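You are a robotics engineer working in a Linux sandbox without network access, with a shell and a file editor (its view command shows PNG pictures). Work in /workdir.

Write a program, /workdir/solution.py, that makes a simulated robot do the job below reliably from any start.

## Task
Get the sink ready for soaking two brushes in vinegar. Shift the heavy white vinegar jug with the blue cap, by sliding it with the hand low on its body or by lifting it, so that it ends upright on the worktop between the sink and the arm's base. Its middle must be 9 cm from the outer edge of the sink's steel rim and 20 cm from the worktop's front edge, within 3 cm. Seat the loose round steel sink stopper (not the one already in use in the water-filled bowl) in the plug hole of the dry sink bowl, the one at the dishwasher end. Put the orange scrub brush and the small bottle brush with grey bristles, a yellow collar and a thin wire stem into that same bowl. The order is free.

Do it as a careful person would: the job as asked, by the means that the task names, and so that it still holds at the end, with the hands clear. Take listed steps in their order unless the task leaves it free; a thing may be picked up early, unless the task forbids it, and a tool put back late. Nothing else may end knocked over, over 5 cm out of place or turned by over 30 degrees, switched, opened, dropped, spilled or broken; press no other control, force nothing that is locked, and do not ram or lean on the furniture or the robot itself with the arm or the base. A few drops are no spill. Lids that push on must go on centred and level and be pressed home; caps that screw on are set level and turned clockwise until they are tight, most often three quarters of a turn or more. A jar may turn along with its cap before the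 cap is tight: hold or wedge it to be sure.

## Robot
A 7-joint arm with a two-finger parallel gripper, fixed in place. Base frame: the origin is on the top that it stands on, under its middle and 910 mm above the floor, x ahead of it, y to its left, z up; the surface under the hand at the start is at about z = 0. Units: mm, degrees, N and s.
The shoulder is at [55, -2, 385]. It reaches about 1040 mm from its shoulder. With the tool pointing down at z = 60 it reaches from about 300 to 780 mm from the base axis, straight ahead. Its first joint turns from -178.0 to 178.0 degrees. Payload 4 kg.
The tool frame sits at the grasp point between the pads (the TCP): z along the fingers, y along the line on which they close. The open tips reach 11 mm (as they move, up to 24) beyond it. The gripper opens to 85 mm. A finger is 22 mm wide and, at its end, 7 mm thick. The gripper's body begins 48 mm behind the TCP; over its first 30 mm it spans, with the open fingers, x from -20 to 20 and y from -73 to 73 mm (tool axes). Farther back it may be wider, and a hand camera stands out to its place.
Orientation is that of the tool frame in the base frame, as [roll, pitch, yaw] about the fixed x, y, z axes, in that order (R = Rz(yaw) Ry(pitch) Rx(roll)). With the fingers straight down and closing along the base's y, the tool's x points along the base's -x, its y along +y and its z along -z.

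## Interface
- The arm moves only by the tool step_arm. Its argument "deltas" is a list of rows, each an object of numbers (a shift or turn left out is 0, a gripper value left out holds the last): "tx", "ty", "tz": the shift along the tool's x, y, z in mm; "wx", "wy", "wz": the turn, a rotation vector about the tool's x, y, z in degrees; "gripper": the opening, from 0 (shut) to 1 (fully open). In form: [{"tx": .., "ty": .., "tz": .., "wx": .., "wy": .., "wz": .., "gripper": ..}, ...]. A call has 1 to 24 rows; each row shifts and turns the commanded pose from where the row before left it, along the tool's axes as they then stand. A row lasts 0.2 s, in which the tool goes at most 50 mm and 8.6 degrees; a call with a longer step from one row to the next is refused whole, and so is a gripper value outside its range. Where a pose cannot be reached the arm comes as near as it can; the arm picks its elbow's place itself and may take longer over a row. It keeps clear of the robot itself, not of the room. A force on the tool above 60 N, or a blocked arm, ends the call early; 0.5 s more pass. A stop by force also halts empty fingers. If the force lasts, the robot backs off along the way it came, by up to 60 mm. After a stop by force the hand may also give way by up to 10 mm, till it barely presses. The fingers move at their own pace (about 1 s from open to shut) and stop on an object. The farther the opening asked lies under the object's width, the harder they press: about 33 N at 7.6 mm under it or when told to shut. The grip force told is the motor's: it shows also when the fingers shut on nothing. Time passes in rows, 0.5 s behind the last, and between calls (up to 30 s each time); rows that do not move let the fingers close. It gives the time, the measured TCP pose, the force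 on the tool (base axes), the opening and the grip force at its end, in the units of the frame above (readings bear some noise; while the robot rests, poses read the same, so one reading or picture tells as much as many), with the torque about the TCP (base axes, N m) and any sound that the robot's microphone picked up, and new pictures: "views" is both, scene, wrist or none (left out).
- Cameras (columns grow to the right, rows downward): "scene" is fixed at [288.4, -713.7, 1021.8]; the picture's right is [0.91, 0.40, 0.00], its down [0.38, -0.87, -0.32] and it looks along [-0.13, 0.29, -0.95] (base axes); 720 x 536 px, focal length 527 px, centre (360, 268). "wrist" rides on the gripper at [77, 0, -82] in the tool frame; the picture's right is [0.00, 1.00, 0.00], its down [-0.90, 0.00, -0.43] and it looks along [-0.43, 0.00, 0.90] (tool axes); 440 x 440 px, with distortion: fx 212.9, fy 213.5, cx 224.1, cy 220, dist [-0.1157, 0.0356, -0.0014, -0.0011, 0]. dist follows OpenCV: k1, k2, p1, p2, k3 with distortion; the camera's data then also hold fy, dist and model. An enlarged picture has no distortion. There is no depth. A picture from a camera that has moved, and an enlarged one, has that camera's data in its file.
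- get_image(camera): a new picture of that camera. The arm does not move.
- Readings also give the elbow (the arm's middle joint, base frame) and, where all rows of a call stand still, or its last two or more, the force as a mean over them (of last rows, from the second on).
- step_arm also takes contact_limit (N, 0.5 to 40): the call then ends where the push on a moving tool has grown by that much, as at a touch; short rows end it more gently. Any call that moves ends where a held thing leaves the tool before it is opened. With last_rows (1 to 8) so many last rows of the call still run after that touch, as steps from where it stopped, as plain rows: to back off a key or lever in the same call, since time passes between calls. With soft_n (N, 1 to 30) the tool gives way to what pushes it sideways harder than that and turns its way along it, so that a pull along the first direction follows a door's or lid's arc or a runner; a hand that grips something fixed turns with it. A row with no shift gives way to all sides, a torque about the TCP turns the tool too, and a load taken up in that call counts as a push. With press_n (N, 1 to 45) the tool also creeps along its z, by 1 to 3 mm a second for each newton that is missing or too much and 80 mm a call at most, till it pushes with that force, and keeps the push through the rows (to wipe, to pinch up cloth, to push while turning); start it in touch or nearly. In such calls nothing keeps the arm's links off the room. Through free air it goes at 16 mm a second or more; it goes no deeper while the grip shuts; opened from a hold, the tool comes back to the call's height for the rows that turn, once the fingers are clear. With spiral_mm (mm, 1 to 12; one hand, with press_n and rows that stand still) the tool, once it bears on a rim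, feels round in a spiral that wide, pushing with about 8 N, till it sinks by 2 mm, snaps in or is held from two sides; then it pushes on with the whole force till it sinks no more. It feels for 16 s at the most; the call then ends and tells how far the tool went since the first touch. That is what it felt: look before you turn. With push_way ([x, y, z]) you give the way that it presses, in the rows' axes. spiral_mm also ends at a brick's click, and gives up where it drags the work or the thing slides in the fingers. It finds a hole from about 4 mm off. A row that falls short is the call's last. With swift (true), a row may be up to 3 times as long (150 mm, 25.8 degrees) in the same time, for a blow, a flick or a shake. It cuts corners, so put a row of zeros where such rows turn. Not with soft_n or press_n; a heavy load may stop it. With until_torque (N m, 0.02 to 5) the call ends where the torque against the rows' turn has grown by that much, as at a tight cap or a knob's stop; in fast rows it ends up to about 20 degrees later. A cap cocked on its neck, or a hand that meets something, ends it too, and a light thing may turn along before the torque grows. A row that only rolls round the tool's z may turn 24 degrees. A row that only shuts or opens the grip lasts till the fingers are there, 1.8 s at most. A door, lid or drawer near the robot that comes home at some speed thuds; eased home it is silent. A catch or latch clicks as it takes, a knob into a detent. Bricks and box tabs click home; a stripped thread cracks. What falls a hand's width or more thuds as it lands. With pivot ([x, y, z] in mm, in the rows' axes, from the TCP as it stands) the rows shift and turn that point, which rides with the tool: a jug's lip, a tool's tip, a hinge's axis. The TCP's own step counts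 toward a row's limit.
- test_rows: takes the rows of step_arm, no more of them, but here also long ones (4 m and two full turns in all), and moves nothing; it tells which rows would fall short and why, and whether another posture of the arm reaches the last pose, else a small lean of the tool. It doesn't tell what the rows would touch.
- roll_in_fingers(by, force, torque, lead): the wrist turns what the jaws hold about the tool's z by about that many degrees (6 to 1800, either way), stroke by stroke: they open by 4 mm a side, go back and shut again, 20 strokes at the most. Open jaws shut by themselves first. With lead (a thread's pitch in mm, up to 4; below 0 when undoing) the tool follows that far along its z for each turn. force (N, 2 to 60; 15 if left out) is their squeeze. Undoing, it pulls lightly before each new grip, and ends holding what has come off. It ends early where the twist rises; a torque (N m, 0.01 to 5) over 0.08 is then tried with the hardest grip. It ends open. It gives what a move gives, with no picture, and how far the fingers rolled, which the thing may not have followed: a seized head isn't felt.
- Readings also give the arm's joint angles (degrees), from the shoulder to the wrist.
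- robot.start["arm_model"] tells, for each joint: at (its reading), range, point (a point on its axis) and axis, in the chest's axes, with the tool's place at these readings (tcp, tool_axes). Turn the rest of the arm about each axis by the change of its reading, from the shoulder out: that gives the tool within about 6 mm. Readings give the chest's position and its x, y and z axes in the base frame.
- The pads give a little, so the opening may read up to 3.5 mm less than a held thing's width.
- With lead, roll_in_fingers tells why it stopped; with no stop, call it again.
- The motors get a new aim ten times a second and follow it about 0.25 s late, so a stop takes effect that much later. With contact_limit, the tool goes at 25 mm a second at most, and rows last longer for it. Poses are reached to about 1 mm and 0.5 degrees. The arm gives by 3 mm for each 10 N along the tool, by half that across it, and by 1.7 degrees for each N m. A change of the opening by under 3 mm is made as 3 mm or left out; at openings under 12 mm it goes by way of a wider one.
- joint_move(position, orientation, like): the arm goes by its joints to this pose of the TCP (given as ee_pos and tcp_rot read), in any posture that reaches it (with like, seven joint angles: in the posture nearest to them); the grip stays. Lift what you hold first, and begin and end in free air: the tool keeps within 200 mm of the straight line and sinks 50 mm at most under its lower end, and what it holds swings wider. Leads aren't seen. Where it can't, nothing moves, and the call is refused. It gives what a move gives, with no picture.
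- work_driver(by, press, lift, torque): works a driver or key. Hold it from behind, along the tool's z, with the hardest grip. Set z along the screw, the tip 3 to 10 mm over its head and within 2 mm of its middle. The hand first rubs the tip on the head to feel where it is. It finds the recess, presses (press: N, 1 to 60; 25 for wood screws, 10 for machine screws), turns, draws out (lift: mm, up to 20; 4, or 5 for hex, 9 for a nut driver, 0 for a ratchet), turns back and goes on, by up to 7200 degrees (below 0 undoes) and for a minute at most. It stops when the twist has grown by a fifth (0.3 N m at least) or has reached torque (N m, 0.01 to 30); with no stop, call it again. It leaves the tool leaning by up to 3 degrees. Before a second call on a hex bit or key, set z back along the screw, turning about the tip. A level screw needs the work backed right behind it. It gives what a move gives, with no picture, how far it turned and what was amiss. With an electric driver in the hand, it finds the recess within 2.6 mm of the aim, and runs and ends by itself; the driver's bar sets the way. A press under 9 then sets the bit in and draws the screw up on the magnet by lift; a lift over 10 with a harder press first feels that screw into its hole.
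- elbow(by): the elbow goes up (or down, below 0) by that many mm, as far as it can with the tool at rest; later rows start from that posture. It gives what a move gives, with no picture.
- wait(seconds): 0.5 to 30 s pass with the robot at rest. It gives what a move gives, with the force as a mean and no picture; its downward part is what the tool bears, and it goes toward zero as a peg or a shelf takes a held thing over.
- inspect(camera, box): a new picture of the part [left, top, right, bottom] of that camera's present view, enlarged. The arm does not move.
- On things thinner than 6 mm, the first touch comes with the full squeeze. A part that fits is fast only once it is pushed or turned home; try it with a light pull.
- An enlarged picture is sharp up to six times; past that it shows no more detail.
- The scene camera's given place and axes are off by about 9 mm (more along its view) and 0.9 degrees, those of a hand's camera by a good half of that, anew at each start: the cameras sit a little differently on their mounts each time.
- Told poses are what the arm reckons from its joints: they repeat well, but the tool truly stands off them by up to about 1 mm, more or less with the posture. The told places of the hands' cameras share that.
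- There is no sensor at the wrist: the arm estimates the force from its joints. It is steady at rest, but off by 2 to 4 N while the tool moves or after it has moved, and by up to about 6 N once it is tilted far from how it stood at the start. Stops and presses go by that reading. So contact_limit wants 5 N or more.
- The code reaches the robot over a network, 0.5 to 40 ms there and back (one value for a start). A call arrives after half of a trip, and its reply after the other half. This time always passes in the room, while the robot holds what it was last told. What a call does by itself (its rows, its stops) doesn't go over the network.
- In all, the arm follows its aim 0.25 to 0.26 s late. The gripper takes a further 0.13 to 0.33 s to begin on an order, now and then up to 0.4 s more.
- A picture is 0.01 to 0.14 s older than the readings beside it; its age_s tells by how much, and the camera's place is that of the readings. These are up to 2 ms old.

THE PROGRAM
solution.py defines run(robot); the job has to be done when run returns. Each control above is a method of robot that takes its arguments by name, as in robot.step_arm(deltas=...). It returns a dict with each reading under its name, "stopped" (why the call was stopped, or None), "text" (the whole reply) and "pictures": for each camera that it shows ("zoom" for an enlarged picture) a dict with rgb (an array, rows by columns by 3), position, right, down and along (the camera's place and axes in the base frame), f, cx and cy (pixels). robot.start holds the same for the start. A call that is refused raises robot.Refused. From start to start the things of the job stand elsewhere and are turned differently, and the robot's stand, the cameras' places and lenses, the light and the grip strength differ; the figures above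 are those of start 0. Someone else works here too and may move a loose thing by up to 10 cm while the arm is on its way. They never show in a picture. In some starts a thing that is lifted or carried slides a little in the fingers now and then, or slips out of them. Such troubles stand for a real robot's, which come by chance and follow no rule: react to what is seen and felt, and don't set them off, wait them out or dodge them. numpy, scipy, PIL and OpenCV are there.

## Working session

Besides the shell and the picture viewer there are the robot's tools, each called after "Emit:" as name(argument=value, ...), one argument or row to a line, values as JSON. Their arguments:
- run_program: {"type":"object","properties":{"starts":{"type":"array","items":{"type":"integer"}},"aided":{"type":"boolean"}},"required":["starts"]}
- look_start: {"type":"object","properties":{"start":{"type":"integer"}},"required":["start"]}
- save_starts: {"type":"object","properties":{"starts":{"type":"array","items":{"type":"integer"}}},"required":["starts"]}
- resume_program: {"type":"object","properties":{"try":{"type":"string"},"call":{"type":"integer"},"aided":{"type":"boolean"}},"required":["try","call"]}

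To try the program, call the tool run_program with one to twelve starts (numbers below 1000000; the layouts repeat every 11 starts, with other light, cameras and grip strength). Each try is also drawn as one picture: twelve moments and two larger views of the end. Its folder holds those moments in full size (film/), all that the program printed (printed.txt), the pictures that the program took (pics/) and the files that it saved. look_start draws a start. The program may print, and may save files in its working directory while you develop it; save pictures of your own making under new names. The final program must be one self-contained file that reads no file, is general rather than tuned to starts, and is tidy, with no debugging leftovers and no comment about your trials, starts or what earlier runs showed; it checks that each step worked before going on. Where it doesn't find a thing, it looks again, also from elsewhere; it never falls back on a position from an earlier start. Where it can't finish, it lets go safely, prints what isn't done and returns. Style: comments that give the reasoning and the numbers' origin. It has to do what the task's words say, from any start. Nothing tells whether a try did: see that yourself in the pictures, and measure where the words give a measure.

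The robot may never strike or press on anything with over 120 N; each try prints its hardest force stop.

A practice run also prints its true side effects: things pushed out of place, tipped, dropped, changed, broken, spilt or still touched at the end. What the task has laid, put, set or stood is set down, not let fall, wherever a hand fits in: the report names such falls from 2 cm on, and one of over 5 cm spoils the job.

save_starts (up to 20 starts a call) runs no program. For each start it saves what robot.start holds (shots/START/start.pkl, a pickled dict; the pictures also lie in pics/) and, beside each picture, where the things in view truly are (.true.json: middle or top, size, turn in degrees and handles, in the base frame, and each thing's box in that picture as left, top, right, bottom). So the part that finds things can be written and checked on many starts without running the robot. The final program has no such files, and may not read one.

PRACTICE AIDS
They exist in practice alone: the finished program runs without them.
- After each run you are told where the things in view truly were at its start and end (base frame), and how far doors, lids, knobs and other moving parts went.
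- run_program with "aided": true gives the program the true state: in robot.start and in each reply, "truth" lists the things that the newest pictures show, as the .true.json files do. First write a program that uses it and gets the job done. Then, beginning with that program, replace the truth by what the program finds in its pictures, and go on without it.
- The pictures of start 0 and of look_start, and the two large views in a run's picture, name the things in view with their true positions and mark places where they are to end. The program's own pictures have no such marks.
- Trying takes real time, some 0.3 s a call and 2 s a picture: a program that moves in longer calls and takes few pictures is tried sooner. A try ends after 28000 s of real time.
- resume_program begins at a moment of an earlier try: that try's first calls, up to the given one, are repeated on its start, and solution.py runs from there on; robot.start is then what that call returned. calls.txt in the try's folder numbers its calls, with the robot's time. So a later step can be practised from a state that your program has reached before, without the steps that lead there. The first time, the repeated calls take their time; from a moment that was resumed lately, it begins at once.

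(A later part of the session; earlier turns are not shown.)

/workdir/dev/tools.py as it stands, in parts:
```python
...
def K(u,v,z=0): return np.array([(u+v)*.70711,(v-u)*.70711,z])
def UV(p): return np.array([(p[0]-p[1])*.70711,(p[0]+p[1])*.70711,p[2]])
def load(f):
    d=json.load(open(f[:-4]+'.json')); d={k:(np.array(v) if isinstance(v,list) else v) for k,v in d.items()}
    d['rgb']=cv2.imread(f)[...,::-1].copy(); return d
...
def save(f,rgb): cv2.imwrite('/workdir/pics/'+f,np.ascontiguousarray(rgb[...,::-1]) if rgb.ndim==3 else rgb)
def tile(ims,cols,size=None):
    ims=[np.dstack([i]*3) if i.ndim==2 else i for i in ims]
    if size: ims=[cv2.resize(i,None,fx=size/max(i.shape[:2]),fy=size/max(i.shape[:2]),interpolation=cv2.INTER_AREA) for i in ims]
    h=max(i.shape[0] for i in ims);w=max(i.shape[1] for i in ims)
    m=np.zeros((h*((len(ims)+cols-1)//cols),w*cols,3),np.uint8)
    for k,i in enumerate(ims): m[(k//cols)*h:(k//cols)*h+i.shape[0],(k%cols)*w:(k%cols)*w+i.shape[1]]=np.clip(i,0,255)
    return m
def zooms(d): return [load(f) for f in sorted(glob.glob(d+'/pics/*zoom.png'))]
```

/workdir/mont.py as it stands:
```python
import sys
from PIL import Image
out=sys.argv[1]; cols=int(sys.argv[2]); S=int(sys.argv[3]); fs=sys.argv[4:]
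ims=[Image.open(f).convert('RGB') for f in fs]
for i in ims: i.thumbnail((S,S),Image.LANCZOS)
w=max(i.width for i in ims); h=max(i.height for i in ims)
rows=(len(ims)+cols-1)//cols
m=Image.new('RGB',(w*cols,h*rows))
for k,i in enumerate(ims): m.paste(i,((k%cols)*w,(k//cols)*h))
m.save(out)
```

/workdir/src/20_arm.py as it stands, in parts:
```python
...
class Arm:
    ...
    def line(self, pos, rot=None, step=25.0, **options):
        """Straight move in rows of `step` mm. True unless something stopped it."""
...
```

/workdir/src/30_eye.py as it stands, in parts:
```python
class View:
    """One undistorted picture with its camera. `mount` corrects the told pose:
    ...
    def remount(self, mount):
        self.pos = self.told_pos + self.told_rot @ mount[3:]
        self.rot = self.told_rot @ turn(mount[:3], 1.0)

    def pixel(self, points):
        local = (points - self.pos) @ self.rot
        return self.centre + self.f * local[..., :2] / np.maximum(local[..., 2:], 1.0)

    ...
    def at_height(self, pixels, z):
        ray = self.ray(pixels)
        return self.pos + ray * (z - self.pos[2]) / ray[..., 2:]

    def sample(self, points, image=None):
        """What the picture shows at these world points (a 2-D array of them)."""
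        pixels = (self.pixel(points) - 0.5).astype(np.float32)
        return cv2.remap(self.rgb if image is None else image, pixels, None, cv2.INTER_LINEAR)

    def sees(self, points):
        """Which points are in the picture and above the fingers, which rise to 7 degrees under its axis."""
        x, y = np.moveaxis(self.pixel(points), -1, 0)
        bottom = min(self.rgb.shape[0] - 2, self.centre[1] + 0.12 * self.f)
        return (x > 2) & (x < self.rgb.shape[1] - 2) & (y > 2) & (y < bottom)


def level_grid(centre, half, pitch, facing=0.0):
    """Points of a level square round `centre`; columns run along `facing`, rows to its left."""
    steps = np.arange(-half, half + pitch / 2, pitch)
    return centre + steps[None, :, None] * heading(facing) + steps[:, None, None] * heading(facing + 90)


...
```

```bash
cd /workdir; python3 mont.py pics/a.png 4 400 $(ls runs/011_start6/pics/*zoom*.png | sed -n '1,4p;6,13p')
```

```text
(no output)
```

View /workdir/pics/a.png

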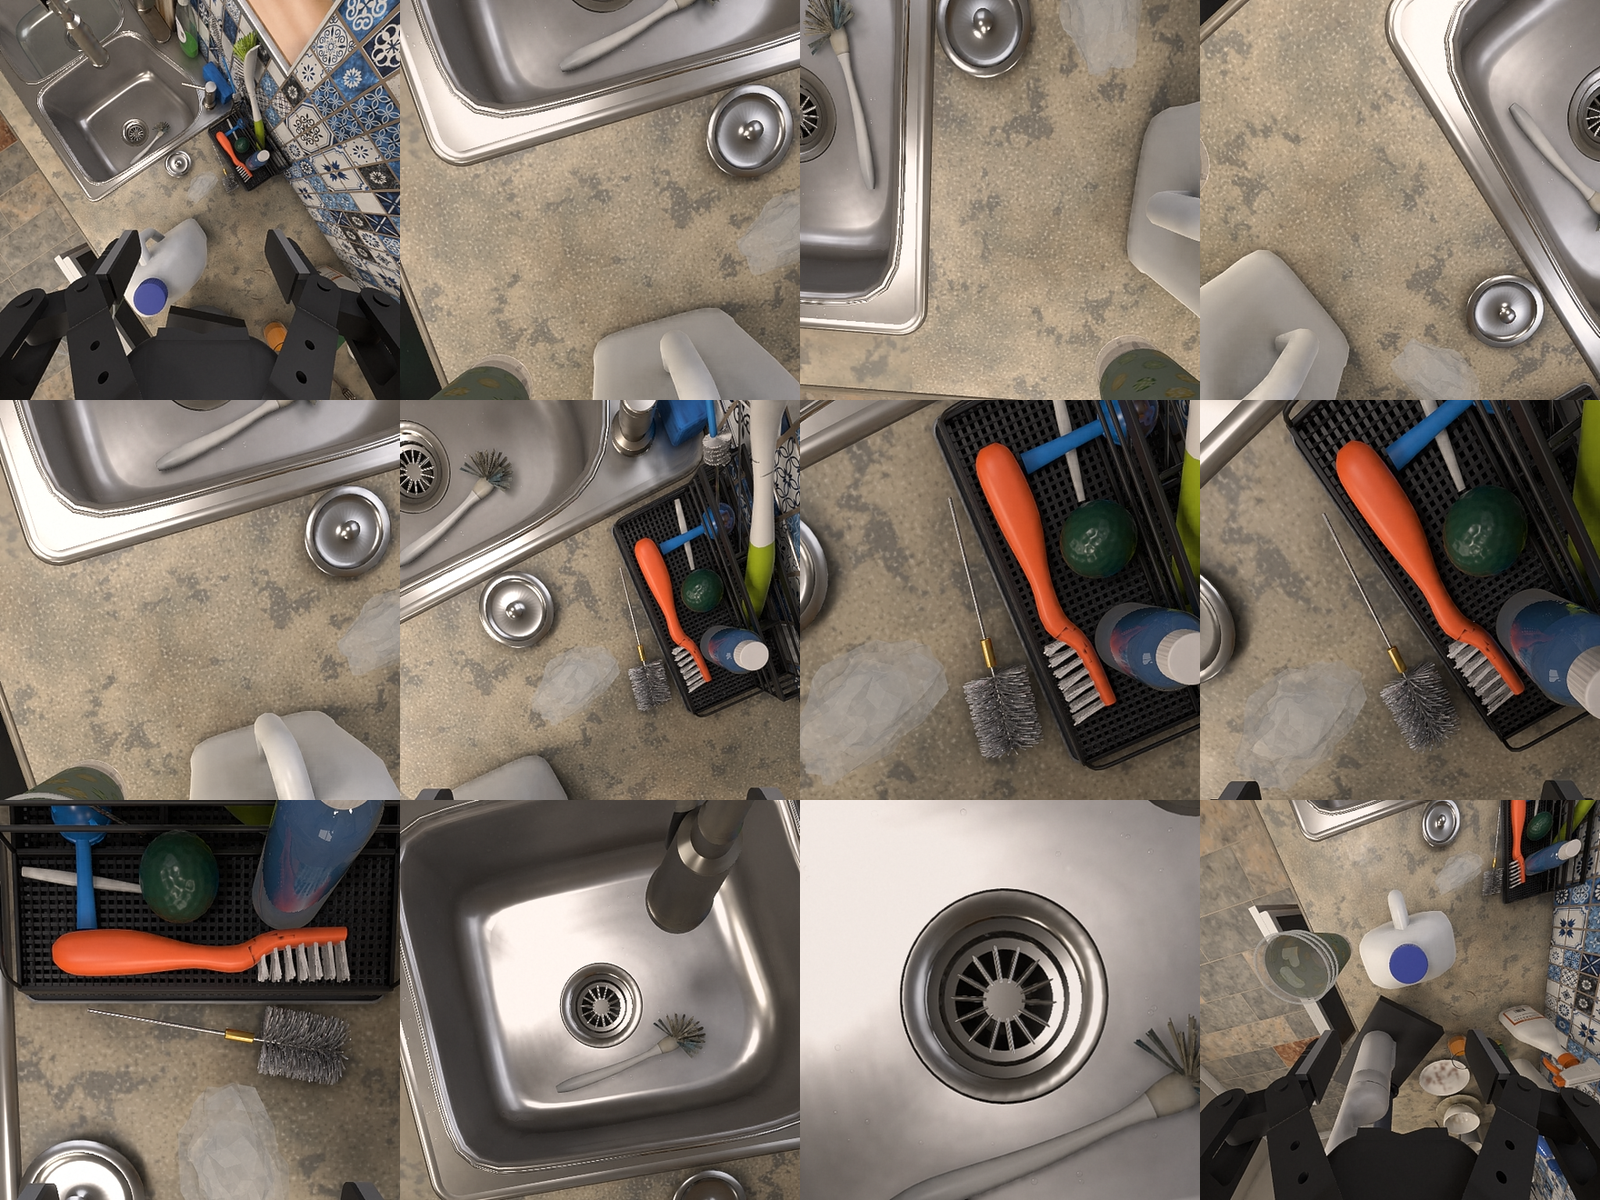

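Emit:
run_program(
  starts=[0,2,4,9,25],
)

```text
start 0: the program ran to its end; ended at 94 s after 46 calls; force stops 0; side effects: none; picture: runs/012_start0/film.png
truly, at the start (base frame, mm): cleaning vinegar jug middle [137.0, -312.0, 157.0], turned -123.0 degrees; sink-side worktop top [293.0, -364.0, 0.0], turned 135.0 degrees; sink stopper middle [139.0, -603.0, 14.0], turned 135.0 degrees; right plug hole top [416.0, -650.0, -176.0], turned 135.0 degrees; bottle brush middle [45.0, -542.0, 15.0], turned 126.0 degrees; right sink bowl top [411.0, -672.0, -159.0], turned 135.0 degrees; scrub brush middle [25.0, -584.0, 27.0], turned 135.0 degrees; spray bottle trigger middle [-278.0, -236.0, 225.0], turned to -0.0 degrees (shut 0.0, open 20.0); spray bottle middle [-304.0, -262.0, 135.0], turned -135.0 degrees; rinse aid cap middle [-36.0, -573.0, 121.0], turned 135.0 degrees; vinegar jug cap middle [152.0, -296.0, 309.0], turned -123.0 degrees; rinse aid bottle middle [-36.0, -573.0, 72.0], turned 135.0 degrees; used tumbler middle [-212.0, -71.0, 46.0], turned 135.0 degrees; crumpled plastic wrap middle [101.0, -476.0, 19.0]; golf ball middle [8.0, -617.0, 39.0], turned 135.0 degrees; sink caddy middle [-5.0, -610.0, 48.0], turned 135.0 degrees
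truly, at the end (base frame, mm): cleaning vinegar jug middle [137.0, -312.0, 157.0], turned -123.0 degrees; sink-side worktop top [293.0, -364.0, 0.0], turned 135.0 degrees; sink stopper middle [139.0, -603.0, 14.0], turned 135.0 degrees; right plug hole top [416.0, -650.0, -176.0], turned 135.0 degrees; bottle brush middle [45.0, -542.0, 15.0], turned 126.0 degrees; right sink bowl top [411.0, -672.0, -159.0], turned 135.0 degrees; scrub brush middle [25.0, -584.0, 27.0], turned 135.0 degrees; vinegar jug cap middle [152.0, -296.0, 309.0], turned -123.0 degrees; big plastic cup middle [280.0, -175.0, 142.0], turned 180.0 degrees; big plastic cup middle [280.0, -175.0, 122.0], turned 112.0 degrees; big plastic cup middle [280.0, -175.0, 103.0], turned 135.0 degrees
truly, parts that move: spray bottle trigger turns from 0 (shut) to 20 (open) degrees: -0 at the start, -0 to -0 on the way, -0 at the end; pull-down spray head slides from 0 (shut) to 60 (open) mm: -0 at the start, -0 to -0 on the way, -0 at the end; tap spout turns from 0 (shut) to -75 (open) degrees: 0 at the start, 0 to 0 on the way, 0 at the end; soap dispenser pump slides from 0 (shut) to 14 (open) mm: -0 at the start, -0 to -0 on the way, -0 at the end

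start 2: the program ran to its end; ended at 67 s after 36 calls; force stops 0; side effects: none; picture: runs/012_start2/film.png
truly, at the start (base frame, mm): cleaning vinegar jug middle [168.0, -270.0, 157.0], turned 136.0 degrees; sink-side worktop top [293.0, -364.0, 0.0], turned 135.0 degrees; sink stopper middle [201.0, -530.0, 14.0], turned -153.0 degrees; right plug hole top [416.0, -650.0, -176.0], turned 135.0 degrees; bottle brush middle [45.0, -542.0, 15.0], turned 126.0 degrees; right sink bowl top [411.0, -672.0, -159.0], turned 135.0 degrees; scrub brush middle [25.0, -584.0, 27.0], turned 135.0 degrees; big plastic cup middle [280.0, -175.0, 142.0], turned 180.0 degrees; big plastic cup middle [280.0, -175.0, 122.0], turned 112.0 degrees; big plastic cup middle [280.0, -175.0, 103.0], turned 135.0 degrees; vinegar jug cap middle [180.0, -288.0, 309.0], turned 136.0 degrees
truly, at the end (base frame, mm): cleaning vinegar jug middle [168.0, -270.0, 157.0], turned 136.0 degrees; sink-side worktop top [293.0, -364.0, 0.0], turned 135.0 degrees; sink stopper middle [201.0, -530.0, 14.0], turned -153.0 degrees; right plug hole top [416.0, -650.0, -176.0], turned 135.0 degrees; bottle brush middle [45.0, -542.0, 15.0], turned 126.0 degrees; right sink bowl top [411.0, -672.0, -159.0], turned 135.0 degrees; scrub brush middle [25.0, -584.0, 27.0], turned 135.0 degrees; vinegar jug cap middle [180.0, -288.0, 309.0], turned 136.0 degrees; big plastic cup middle [280.0, -175.0, 142.0], turned 180.0 degrees; big plastic cup middle [280.0, -175.0, 122.0], turned 112.0 degrees; big plastic cup middle [280.0, -175.0, 103.0], turned 135.0 degrees
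truly, parts that move: pull-down spray head slides from 0 (shut) to 60 (open) mm: -0 at the start, -0 to -0 on the way, -0 at the end; tap spout turns from 0 (shut) to -75 (open) degrees: 0 at the start, 0 to 0 on the way, 0 at the end; soap dispenser pump slides from 0 (shut) to 14 (open) mm: -0 at the start, -0 to -0 on the way, -0 at the end; tap lever turns from 0 (shut) to 40 (open) degrees: 0 at the start, 0 to 0 on the way, 0 at the end

start 4: the program ran to its end; ended at 60 s after 34 calls; force stops 0; side effects: none; picture: runs/012_start4/film.png
truly, at the start (base frame, mm): cleaning vinegar jug middle [135.0, -292.0, 157.0], turned 130.0 degrees; sink-side worktop top [293.0, -364.0, 0.0], turned 135.0 degrees; sink stopper middle [194.0, -522.0, 14.0], turned 37.0 degrees; right plug hole top [416.0, -650.0, -176.0], turned 135.0 degrees; bottle brush middle [45.0, -542.0, 15.0], turned 126.0 degrees; right sink bowl top [411.0, -672.0, -159.0], turned 135.0 degrees; scrub brush middle [25.0, -584.0, 27.0], turned 135.0 degrees; vinegar jug cap middle [145.0, -311.0, 309.0], turned 130.0 degrees; big plastic cup middle [280.0, -175.0, 142.0], turned 180.0 degrees; big plastic cup middle [280.0, -175.0, 122.0], turned 112.0 degrees; pull-down spray head middle [401.0, -726.0, 198.0], slid to -0.0 (shut 0.0, open 60.0); big plastic cup middle [280.0, -175.0, 103.0], turned 135.0 degrees; crumpled plastic wrap middle [101.0, -476.0, 19.0]
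truly, at the end (base frame, mm): cleaning vinegar jug middle [135.0, -292.0, 157.0], turned 130.0 degrees; sink-side worktop top [293.0, -364.0, 0.0], turned 135.0 degrees; sink stopper middle [194.0, -522.0, 14.0], turned 37.0 degrees; right plug hole top [416.0, -650.0, -176.0], turned 135.0 degrees; bottle brush middle [45.0, -542.0, 15.0], turned 126.0 degrees; right sink bowl top [411.0, -672.0, -159.0], turned 135.0 degrees; scrub brush middle [25.0, -584.0, 27.0], turned 135.0 degrees; vinegar jug cap middle [145.0, -311.0, 309.0], turned 130.0 degrees; big plastic cup middle [280.0, -175.0, 142.0], turned 180.0 degrees; big plastic cup middle [280.0, -175.0, 122.0], turned 112.0 degrees; big plastic cup middle [280.0, -175.0, 103.0], turned 135.0 degrees
truly, parts that move: pull-down spray head slides from 0 (shut) to 60 (open) mm: -0 at the start, -0 to -0 on the way, -0 at the end; tap spout turns from 0 (shut) to -75 (open) degrees: 0 at the start, 0 to 0 on the way, 0 at the end; soap dispenser pump slides from 0 (shut) to 14 (open) mm: -0 at the start, -0 to -0 on the way, -0 at the end

start 9: the program ran to its end; ended at 60 s after 35 calls; force stops 0; side effects: none; picture: runs/012_start9/film.png
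truly, at the start (base frame, mm): cleaning vinegar jug middle [150.0, -321.0, 157.0], turned -129.0 degrees; sink-side worktop top [293.0, -364.0, 0.0], turned 135.0 degrees; sink stopper middle [194.0, -534.0, 14.0], turned 28.0 degrees; right plug hole top [416.0, -650.0, -176.0], turned 135.0 degrees; bottle brush middle [45.0, -542.0, 15.0], turned 126.0 degrees; right sink bowl top [411.0, -672.0, -159.0], turned 135.0 degrees; scrub brush middle [25.0, -584.0, 27.0], turned 135.0 degrees; vinegar jug cap middle [166.0, -307.0, 309.0], turned -129.0 degrees; rinse aid cap middle [-36.0, -573.0, 121.0], turned 135.0 degrees; dish brush middle [11.0, -680.0, 123.0], turned -45.0 degrees; crumpled plastic wrap middle [101.0, -476.0, 19.0]; big plastic cup middle [280.0, -175.0, 142.0], turned 180.0 degrees; big plastic cup middle [280.0, -175.0, 122.0], turned 112.0 degrees; rinse aid bottle middle [-36.0, -573.0, 72.0], turned 135.0 degrees; big plastic cup middle [280.0, -175.0, 103.0], turned 135.0 degrees; spout brush middle [69.0, -731.0, 106.0], turned -47.0 degrees
truly, at the end (base frame, mm): cleaning vinegar jug middle [150.0, -321.0, 157.0], turned -129.0 degrees; sink-side worktop top [293.0, -364.0, 0.0], turned 135.0 degrees; sink stopper middle [194.0, -534.0, 14.0], turned 28.0 degrees; right plug hole top [416.0, -650.0, -176.0], turned 135.0 degrees; bottle brush middle [45.0, -542.0, 15.0], turned 126.0 degrees; right sink bowl top [411.0, -672.0, -159.0], turned 135.0 degrees; scrub brush middle [25.0, -584.0, 27.0], turned 135.0 degrees; vinegar jug cap middle [166.0, -307.0, 309.0], turned -129.0 degrees; big plastic cup middle [280.0, -175.0, 142.0], turned 180.0 degrees; big plastic cup middle [280.0, -175.0, 122.0], turned 112.0 degrees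; big plastic cup middle [280.0, -175.0, 103.0], turned 135.0 degrees
truly, parts that move: pull-down spray head slides from 0 (shut) to 60 (open) mm: -0 at the start, -0 to -0 on the way, -0 at the end; tap spout turns from 0 (shut) to -75 (open) degrees: 0 at the start, 0 to 0 on the way, 0 at the end; soap dispenser pump slides from 0 (shut) to 14 (open) mm: -0 at the start, -0 to -0 on the way, -0 at the end; tap lever turns from 0 (shut) to 40 (open) degrees: 0 at the start, 0 to 0 on the way, 0 at the end

start 25: the program ran to its end; ended at 84 s after 46 calls; force stops 0; side effects: none; picture: runs/012_start25/film.png
truly, at the start (base frame, mm): cleaning vinegar jug middle [169.0, -321.0, 157.0], turned 31.0 degrees; sink-side worktop top [293.0, -364.0, 0.0], turned 135.0 degrees; sink stopper middle [139.0, -603.0, 14.0], turned 135.0 degrees; right plug hole top [416.0, -650.0, -176.0], turned 135.0 degrees; bottle brush middle [45.0, -542.0, 15.0], turned 126.0 degrees; right sink bowl top [411.0, -672.0, -159.0], turned 135.0 degrees; scrub brush middle [25.0, -584.0, 27.0], turned 135.0 degrees; spray bottle trigger middle [-278.0, -236.0, 225.0], turned to -0.0 degrees (shut 0.0, open 20.0); spray bottle middle [-304.0, -262.0, 135.0], turned -135.0 degrees; rinse aid cap middle [-36.0, -573.0, 121.0], turned 135.0 degrees; vinegar jug cap middle [149.0, -328.0, 309.0], turned 31.0 degrees; rinse aid bottle middle [-36.0, -573.0, 72.0], turned 135.0 degrees; used tumbler middle [-212.0, -71.0, 46.0], turned 135.0 degrees; crumpled plastic wrap middle [101.0, -476.0, 19.0]; golf ball middle [8.0, -617.0, 39.0], turned 135.0 degrees; sink caddy middle [-5.0, -610.0, 48.0], turned 135.0 degrees
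truly, at the end (base frame, mm): cleaning vinegar jug middle [169.0, -321.0, 157.0], turned 31.0 degrees; sink-side worktop top [293.0, -364.0, 0.0], turned 135.0 degrees; sink stopper middle [139.0, -603.0, 14.0], turned 135.0 degrees; right plug hole top [416.0, -650.0, -176.0], turned 135.0 degrees; bottle brush middle [45.0, -542.0, 15.0], turned 126.0 degrees; right sink bowl top [411.0, -672.0, -159.0], turned 135.0 degrees; scrub brush middle [25.0, -584.0, 27.0], turned 135.0 degrees; vinegar jug cap middle [149.0, -328.0, 309.0], turned 31.0 degrees; big plastic cup middle [280.0, -175.0, 142.0], turned 180.0 degrees; big plastic cup middle [280.0, -175.0, 122.0], turned 112.0 degrees; big plastic cup middle [280.0, -175.0, 103.0], turned 135.0 degrees
truly, parts that move: spray bottle trigger turns from 0 (shut) to 20 (open) degrees: -0 at the start, -0 to -0 on the way, -0 at the end; pull-down spray head slides from 0 (shut) to 60 (open) mm: -0 at the start, -0 to -0 on the way, -0 at the end; tap spout turns from 0 (shut) to -75 (open) degrees: 0 at the start, 0 to 0 on the way, 0 at the end; soap dispenser pump slides from 0 (shut) to 14 (open) mm: -0 at the start, -0 to -0 on the way, -0 at the end; tap lever turns from 0 (shut) to 40 (open) degrees: 0 at the start, 0 to 0 on the way, 0 at the end
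```

```bash
cd /workdir/src; cat > 40_calib.py <<'E'
def grey(rgb):
    return cv2.cvtColor(rgb, cv2.COLOR_RGB2GRAY).astype(np.float32)


def blur(image, sigma):
    return cv2.GaussianBlur(image, (0, 0), sigma)


def peak_offset(scores, row, column):
    """Sub-cell place (columns, rows) of a maximum, from parabolas through its neighbours."""
    def vertex(before, top, after):
        return 0.5 * (before - after) / min(before - 2 * top + after, -1e-9)
    return np.array([vertex(*scores[row, column - 1:column + 2]), vertex(*scores[row - 1:row + 2, column])])


def speckle_matches(views, centre, reach):
    """Pixel pairs that show the same 28 mm patch of the worktop, found within `reach` mm."""
    grid, half = level_grid(centre, 200.0, 1.0), 14
    tops = [grey(view.sample(grid)) for view in views]
    tops = [blur(top, 0.7) - blur(top, 4.0) for top in tops]
    border = half + reach
    valid = [ndimage.minimum_filter(view.sees(grid), 2 * border + 1) for view in views]
    spots = range(border, len(grid) - border, 24)
    matches = []
    for a, b in itertools.combinations(range(len(views)), 2):
        pairs = []
        for row, column in itertools.product(spots, spots):
            if not (valid[a][row, column] and valid[b][row, column]):
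                continue
            patch = tops[a][row - half:row + half + 1, column - half:column + half + 1]
            field = tops[b][row - border:row + border + 1, column - border:column + border + 1]
            scores = cv2.matchTemplate(field, patch, cv2.TM_CCOEFF_NORMED)
            _, best, _, (x, y) = cv2.minMaxLoc(scores)
            if best < 0.6 or not (0 < x < 2 * reach and 0 < y < 2 * reach):
                continue
            # An edge matches all along itself; speckle matches in one place only.
            rivals = scores.copy()
            rivals[max(y - 3, 0):y + 4, max(x - 3, 0):x + 4] = -1
            if rivals.max() < best - 0.25:
                shift = np.r_[peak_offset(scores, y, x) + [x - reach, y - reach], 0.0]
                pairs.append([views[a].pixel(grid[row, column]), views[b].pixel(grid[row, column] + shift)])
        if pairs:
            matches.append((views[a], views[b], np.array(pairs)))
    return matches


def fit_mount(views, centre):
    """The camera's true seat on the hand: the one under which all views agree about the worktop."""
    def disagreement(mount):
        for view in views:
            view.remount(mount)
        gaps = [a.at_height(pairs[:, 0], 0.0) - b.at_height(pairs[:, 1], 0.0) for a, b, pairs in matches]
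        return np.concatenate(gaps)[:, :2].ravel()

    mount = np.zeros(6)
    for reach in (26, 8):  # told poses are some 5 mm and 0.5 degrees off, in two views at once
        matches = speckle_matches(views, centre, reach)
        if sum(len(pairs) for _, _, pairs in matches) < 60:
            return None
        mount = least_squares(disagreement, mount, loss="soft_l1", f_scale=0.3).x
        error = np.median(np.abs(disagreement(mount)))
    return mount if error < 1.0 else None


E
sed -i '1i import itertools\n' 10_geometry.py
cat > ../dev/t5.py <<'E'
from tools import *
M={}
for d in ['/workdir/runs/011_start6']+sorted(glob.glob('/workdir/runs/012_*')):
    V=[View(p) for p in zooms(d)]
    t=time.time(); m=fit_mount(V[1:6],K(480,-90)); t=time.time()-t
    ms=speckle_matches(V[1:6],K(480,-90),8)
    g=np.concatenate([a.at_height(p[:,0],0.)-b.at_height(p[:,1],0.) for a,b,p in ms])
    m2=fit_mount([V[k] for k in (1,2,3,5)],K(480,-90))
    print(d[-8:],np.array2string(m,precision=2),len(g),np.median(abs(g[:,:2])).round(2),round(t,2),np.array2string(m2-m,precision=2))
    M[d]=m
    for v in V: v.remount(m)
    if d.endswith('t4') or d.endswith('t9'):
        save(d[-2:]+'.png',tile([V[11].sample(level_grid(np.array([416,-650,-159.]),70,.35,-45)),V[8].sample(level_grid(K(430,-380,27),110,.55,-45)),V[9].sample(level_grid(K(430,-380,27),110,.55,-45)),V[6].sample(level_grid(K(510,-240,14),70,.35,-45))],4))
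pickle.dump(M,open('mounts.pkl','wb'))
E
cd ../dev; python3 t5.py; cd ..; python3 mont.py pics/a.png 1 1604 pics/t4.png pics/t9.png
```

```text
1_start6 [-0.14 -0.29  0.5   1.36  2.1  -2.43] 996 0.09 5.88 [ 0.    0.28 -0.96 -0.19 -0.04  0.18]
2_start0 [ 0.37 -0.21  0.19 -1.22 -4.47  8.41] 958 0.2 6.26 [-0.11  0.78 -2.89 -0.15 -0.8  -0.1 ]
2_start2 [ 0.09 -0.29  0.07 -2.73 -2.58  8.29] 870 0.13 6.21 [-0.08  0.66 -2.61  0.27 -0.3  -0.65]
_start25 [-0.25 -0.34  0.16  3.24  3.56 -4.65] 907 0.19 5.82 [ 0.01  1.49 -5.56  0.33 -0.1  -0.19]
2_start4 [-0.06  0.16 -0.62 -2.51 -2.9   4.27] 868 0.07 4.95 [-0.03  0.67 -2.84  0.66 -0.1  -0.11]
2_start9 [ 0.35 -0.08 -0.22  0.99  4.51  7.27] 827 0.09 5.02 [ 0.03 -0.33  1.2  -0.09  0.36 -0.13]
```

View /workdir/pics/a.png

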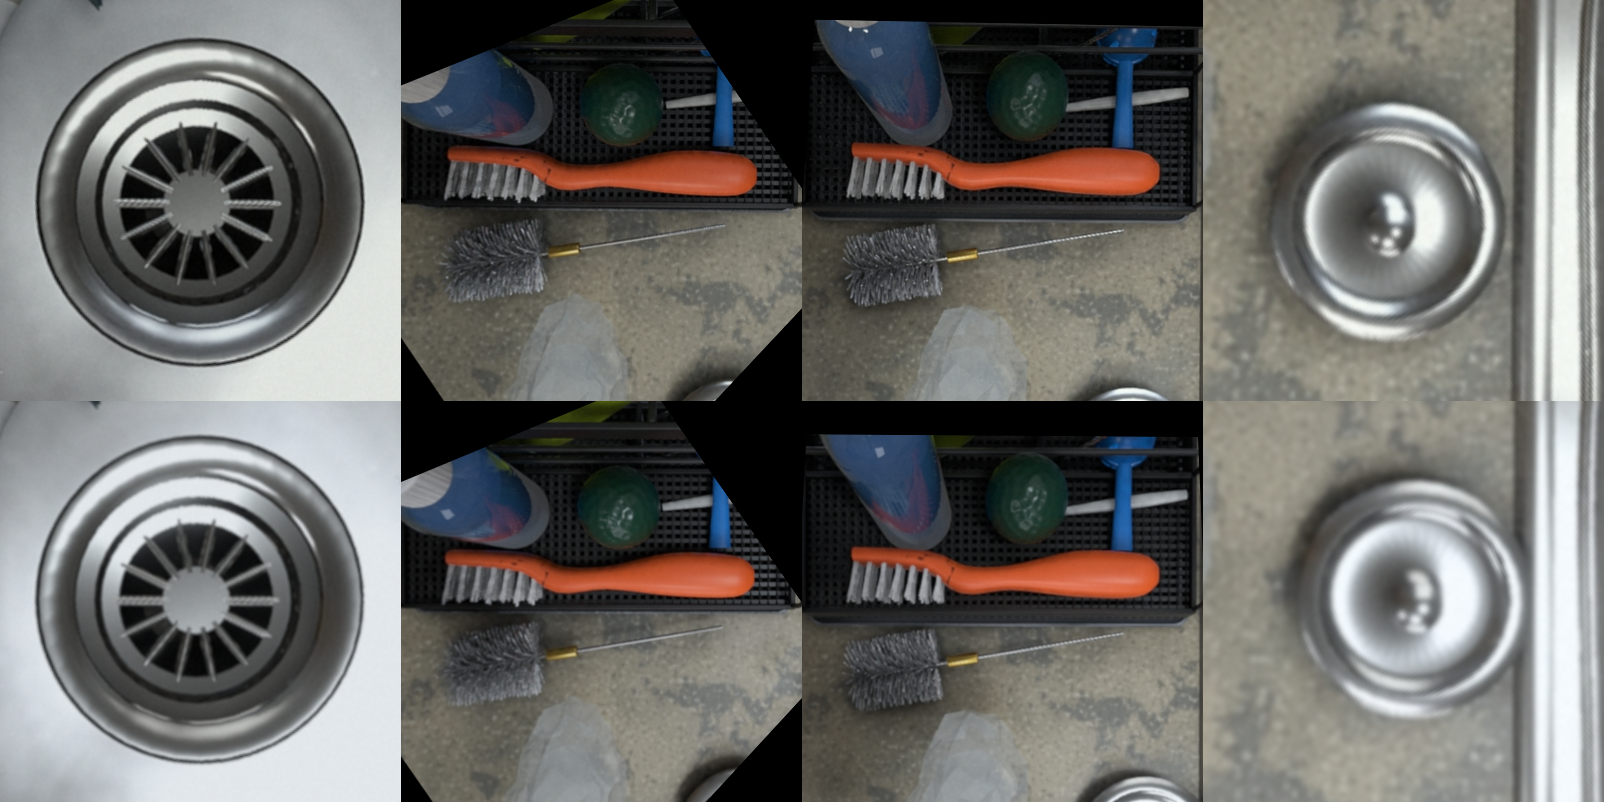

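```bash
cd /workdir/dev; cat > t6.py <<'E'
from tools import *
M=pickle.load(open('mounts.pkl','rb'))
d='/workdir/runs/011_start6'
V=[View(p,M[d]) for p in zooms(d)]
for k in (7,8,9): print(UV(V[k].pos))
# v-z cross-section: average along u, photo-consistency of three views
us=np.arange(410,480,2.); vs=np.arange(-500,-350,.25); zs=np.arange(110,-5,-.25)
out=[]
for k in (7,8,9):
    acc=0
    g=np.log(grey(V[k].rgb)+6)
    for u in us:
        P=np.stack(np.broadcast_arrays((u+vs[None])*.70711,(vs[None]-u)*.70711,zs[:,None]),-1)
        acc=acc+V[k].sample(P,g)
    acc/=len(us); out.append(np.clip((acc-2.3)*130,0,255))
im=np.dstack(out).astype(np.uint8).copy()
for v in range(-500,-350,20): cv2.putText(im,str(v),((v+500)*4,455),0,.4,(255,255,0)); cv2.line(im,((v+500)*4,430),((v+500)*4,440),(255,255,0))
for z in range(0,110,20): cv2.putText(im,str(z),(0,(110-z)*4),0,.4,(255,255,0)); cv2.line(im,(20,(110-z)*4),(30,(110-z)*4),(255,255,0))
g=lambda x:(255*(x/255.)**.5).astype(np.uint8)
save('a.png',tile([im,g(V[8].rgb),g(V[9].rgb)],3))
E
python3 t6.py
```

```text
[ 472.2 -331.2  473. ]
[ 468.  -397.1  258.9]
[ 429.2 -324.2  259.2]
```

View /workdir/pics/a.png

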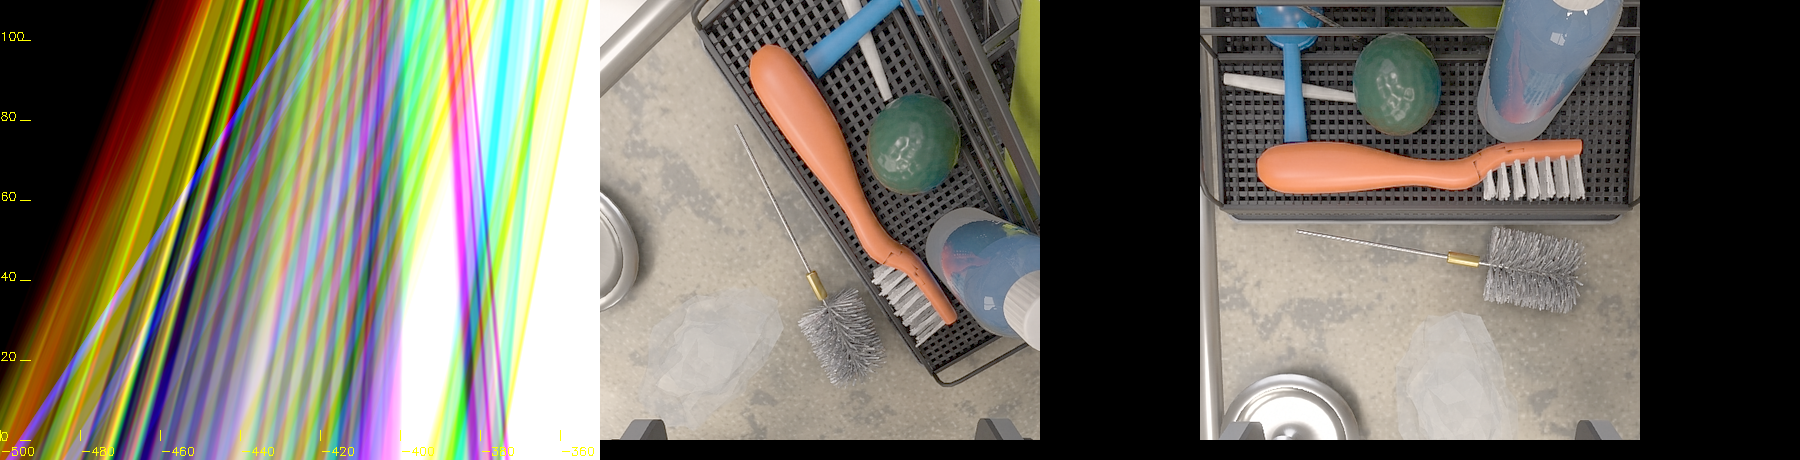

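```bash
cd /workdir/dev; cat > t6.py <<'E'
from tools import *
M=pickle.load(open('mounts.pkl','rb'))
d='/workdir/runs/012_start4'
V=[View(p,M[d]) for p in zooms(d)]
def gridded(v,c,half,pitch,step=50):
    im=v.sample(level_grid(K(*c),half,pitch,-45)).copy()
    for u in range(-1000,1500,step):
        x=int((u-c[0]+half)/pitch); y=int((u-c[1]+half)/pitch)
        cv2.line(im,(x,0),(x,12),(255,255,0)); cv2.putText(im,str(u),(x-12,22),0,.35,(255,255,0))
        cv2.line(im,(0,y),(12,y),(255,255,0)); cv2.putText(im,str(u),(14,y+4),0,.35,(255,255,0))
        for w in range(-1000,1500,step): cv2.circle(im,(x,int((w-c[1]+half)/pitch)),1,(255,0,0),-1)
    return im
print(UV(V[10].pos))
save('a.png',tile([gridded(V[10],(760,-180,-159),200,.75),gridded(V[0],(620,-170,0),400,1.5,100),gridded(V[12],(320,-110,265),120,.45)],3))
E
python3 t6.py
```

```text
[ 706.3 -154.1  472.1]
```

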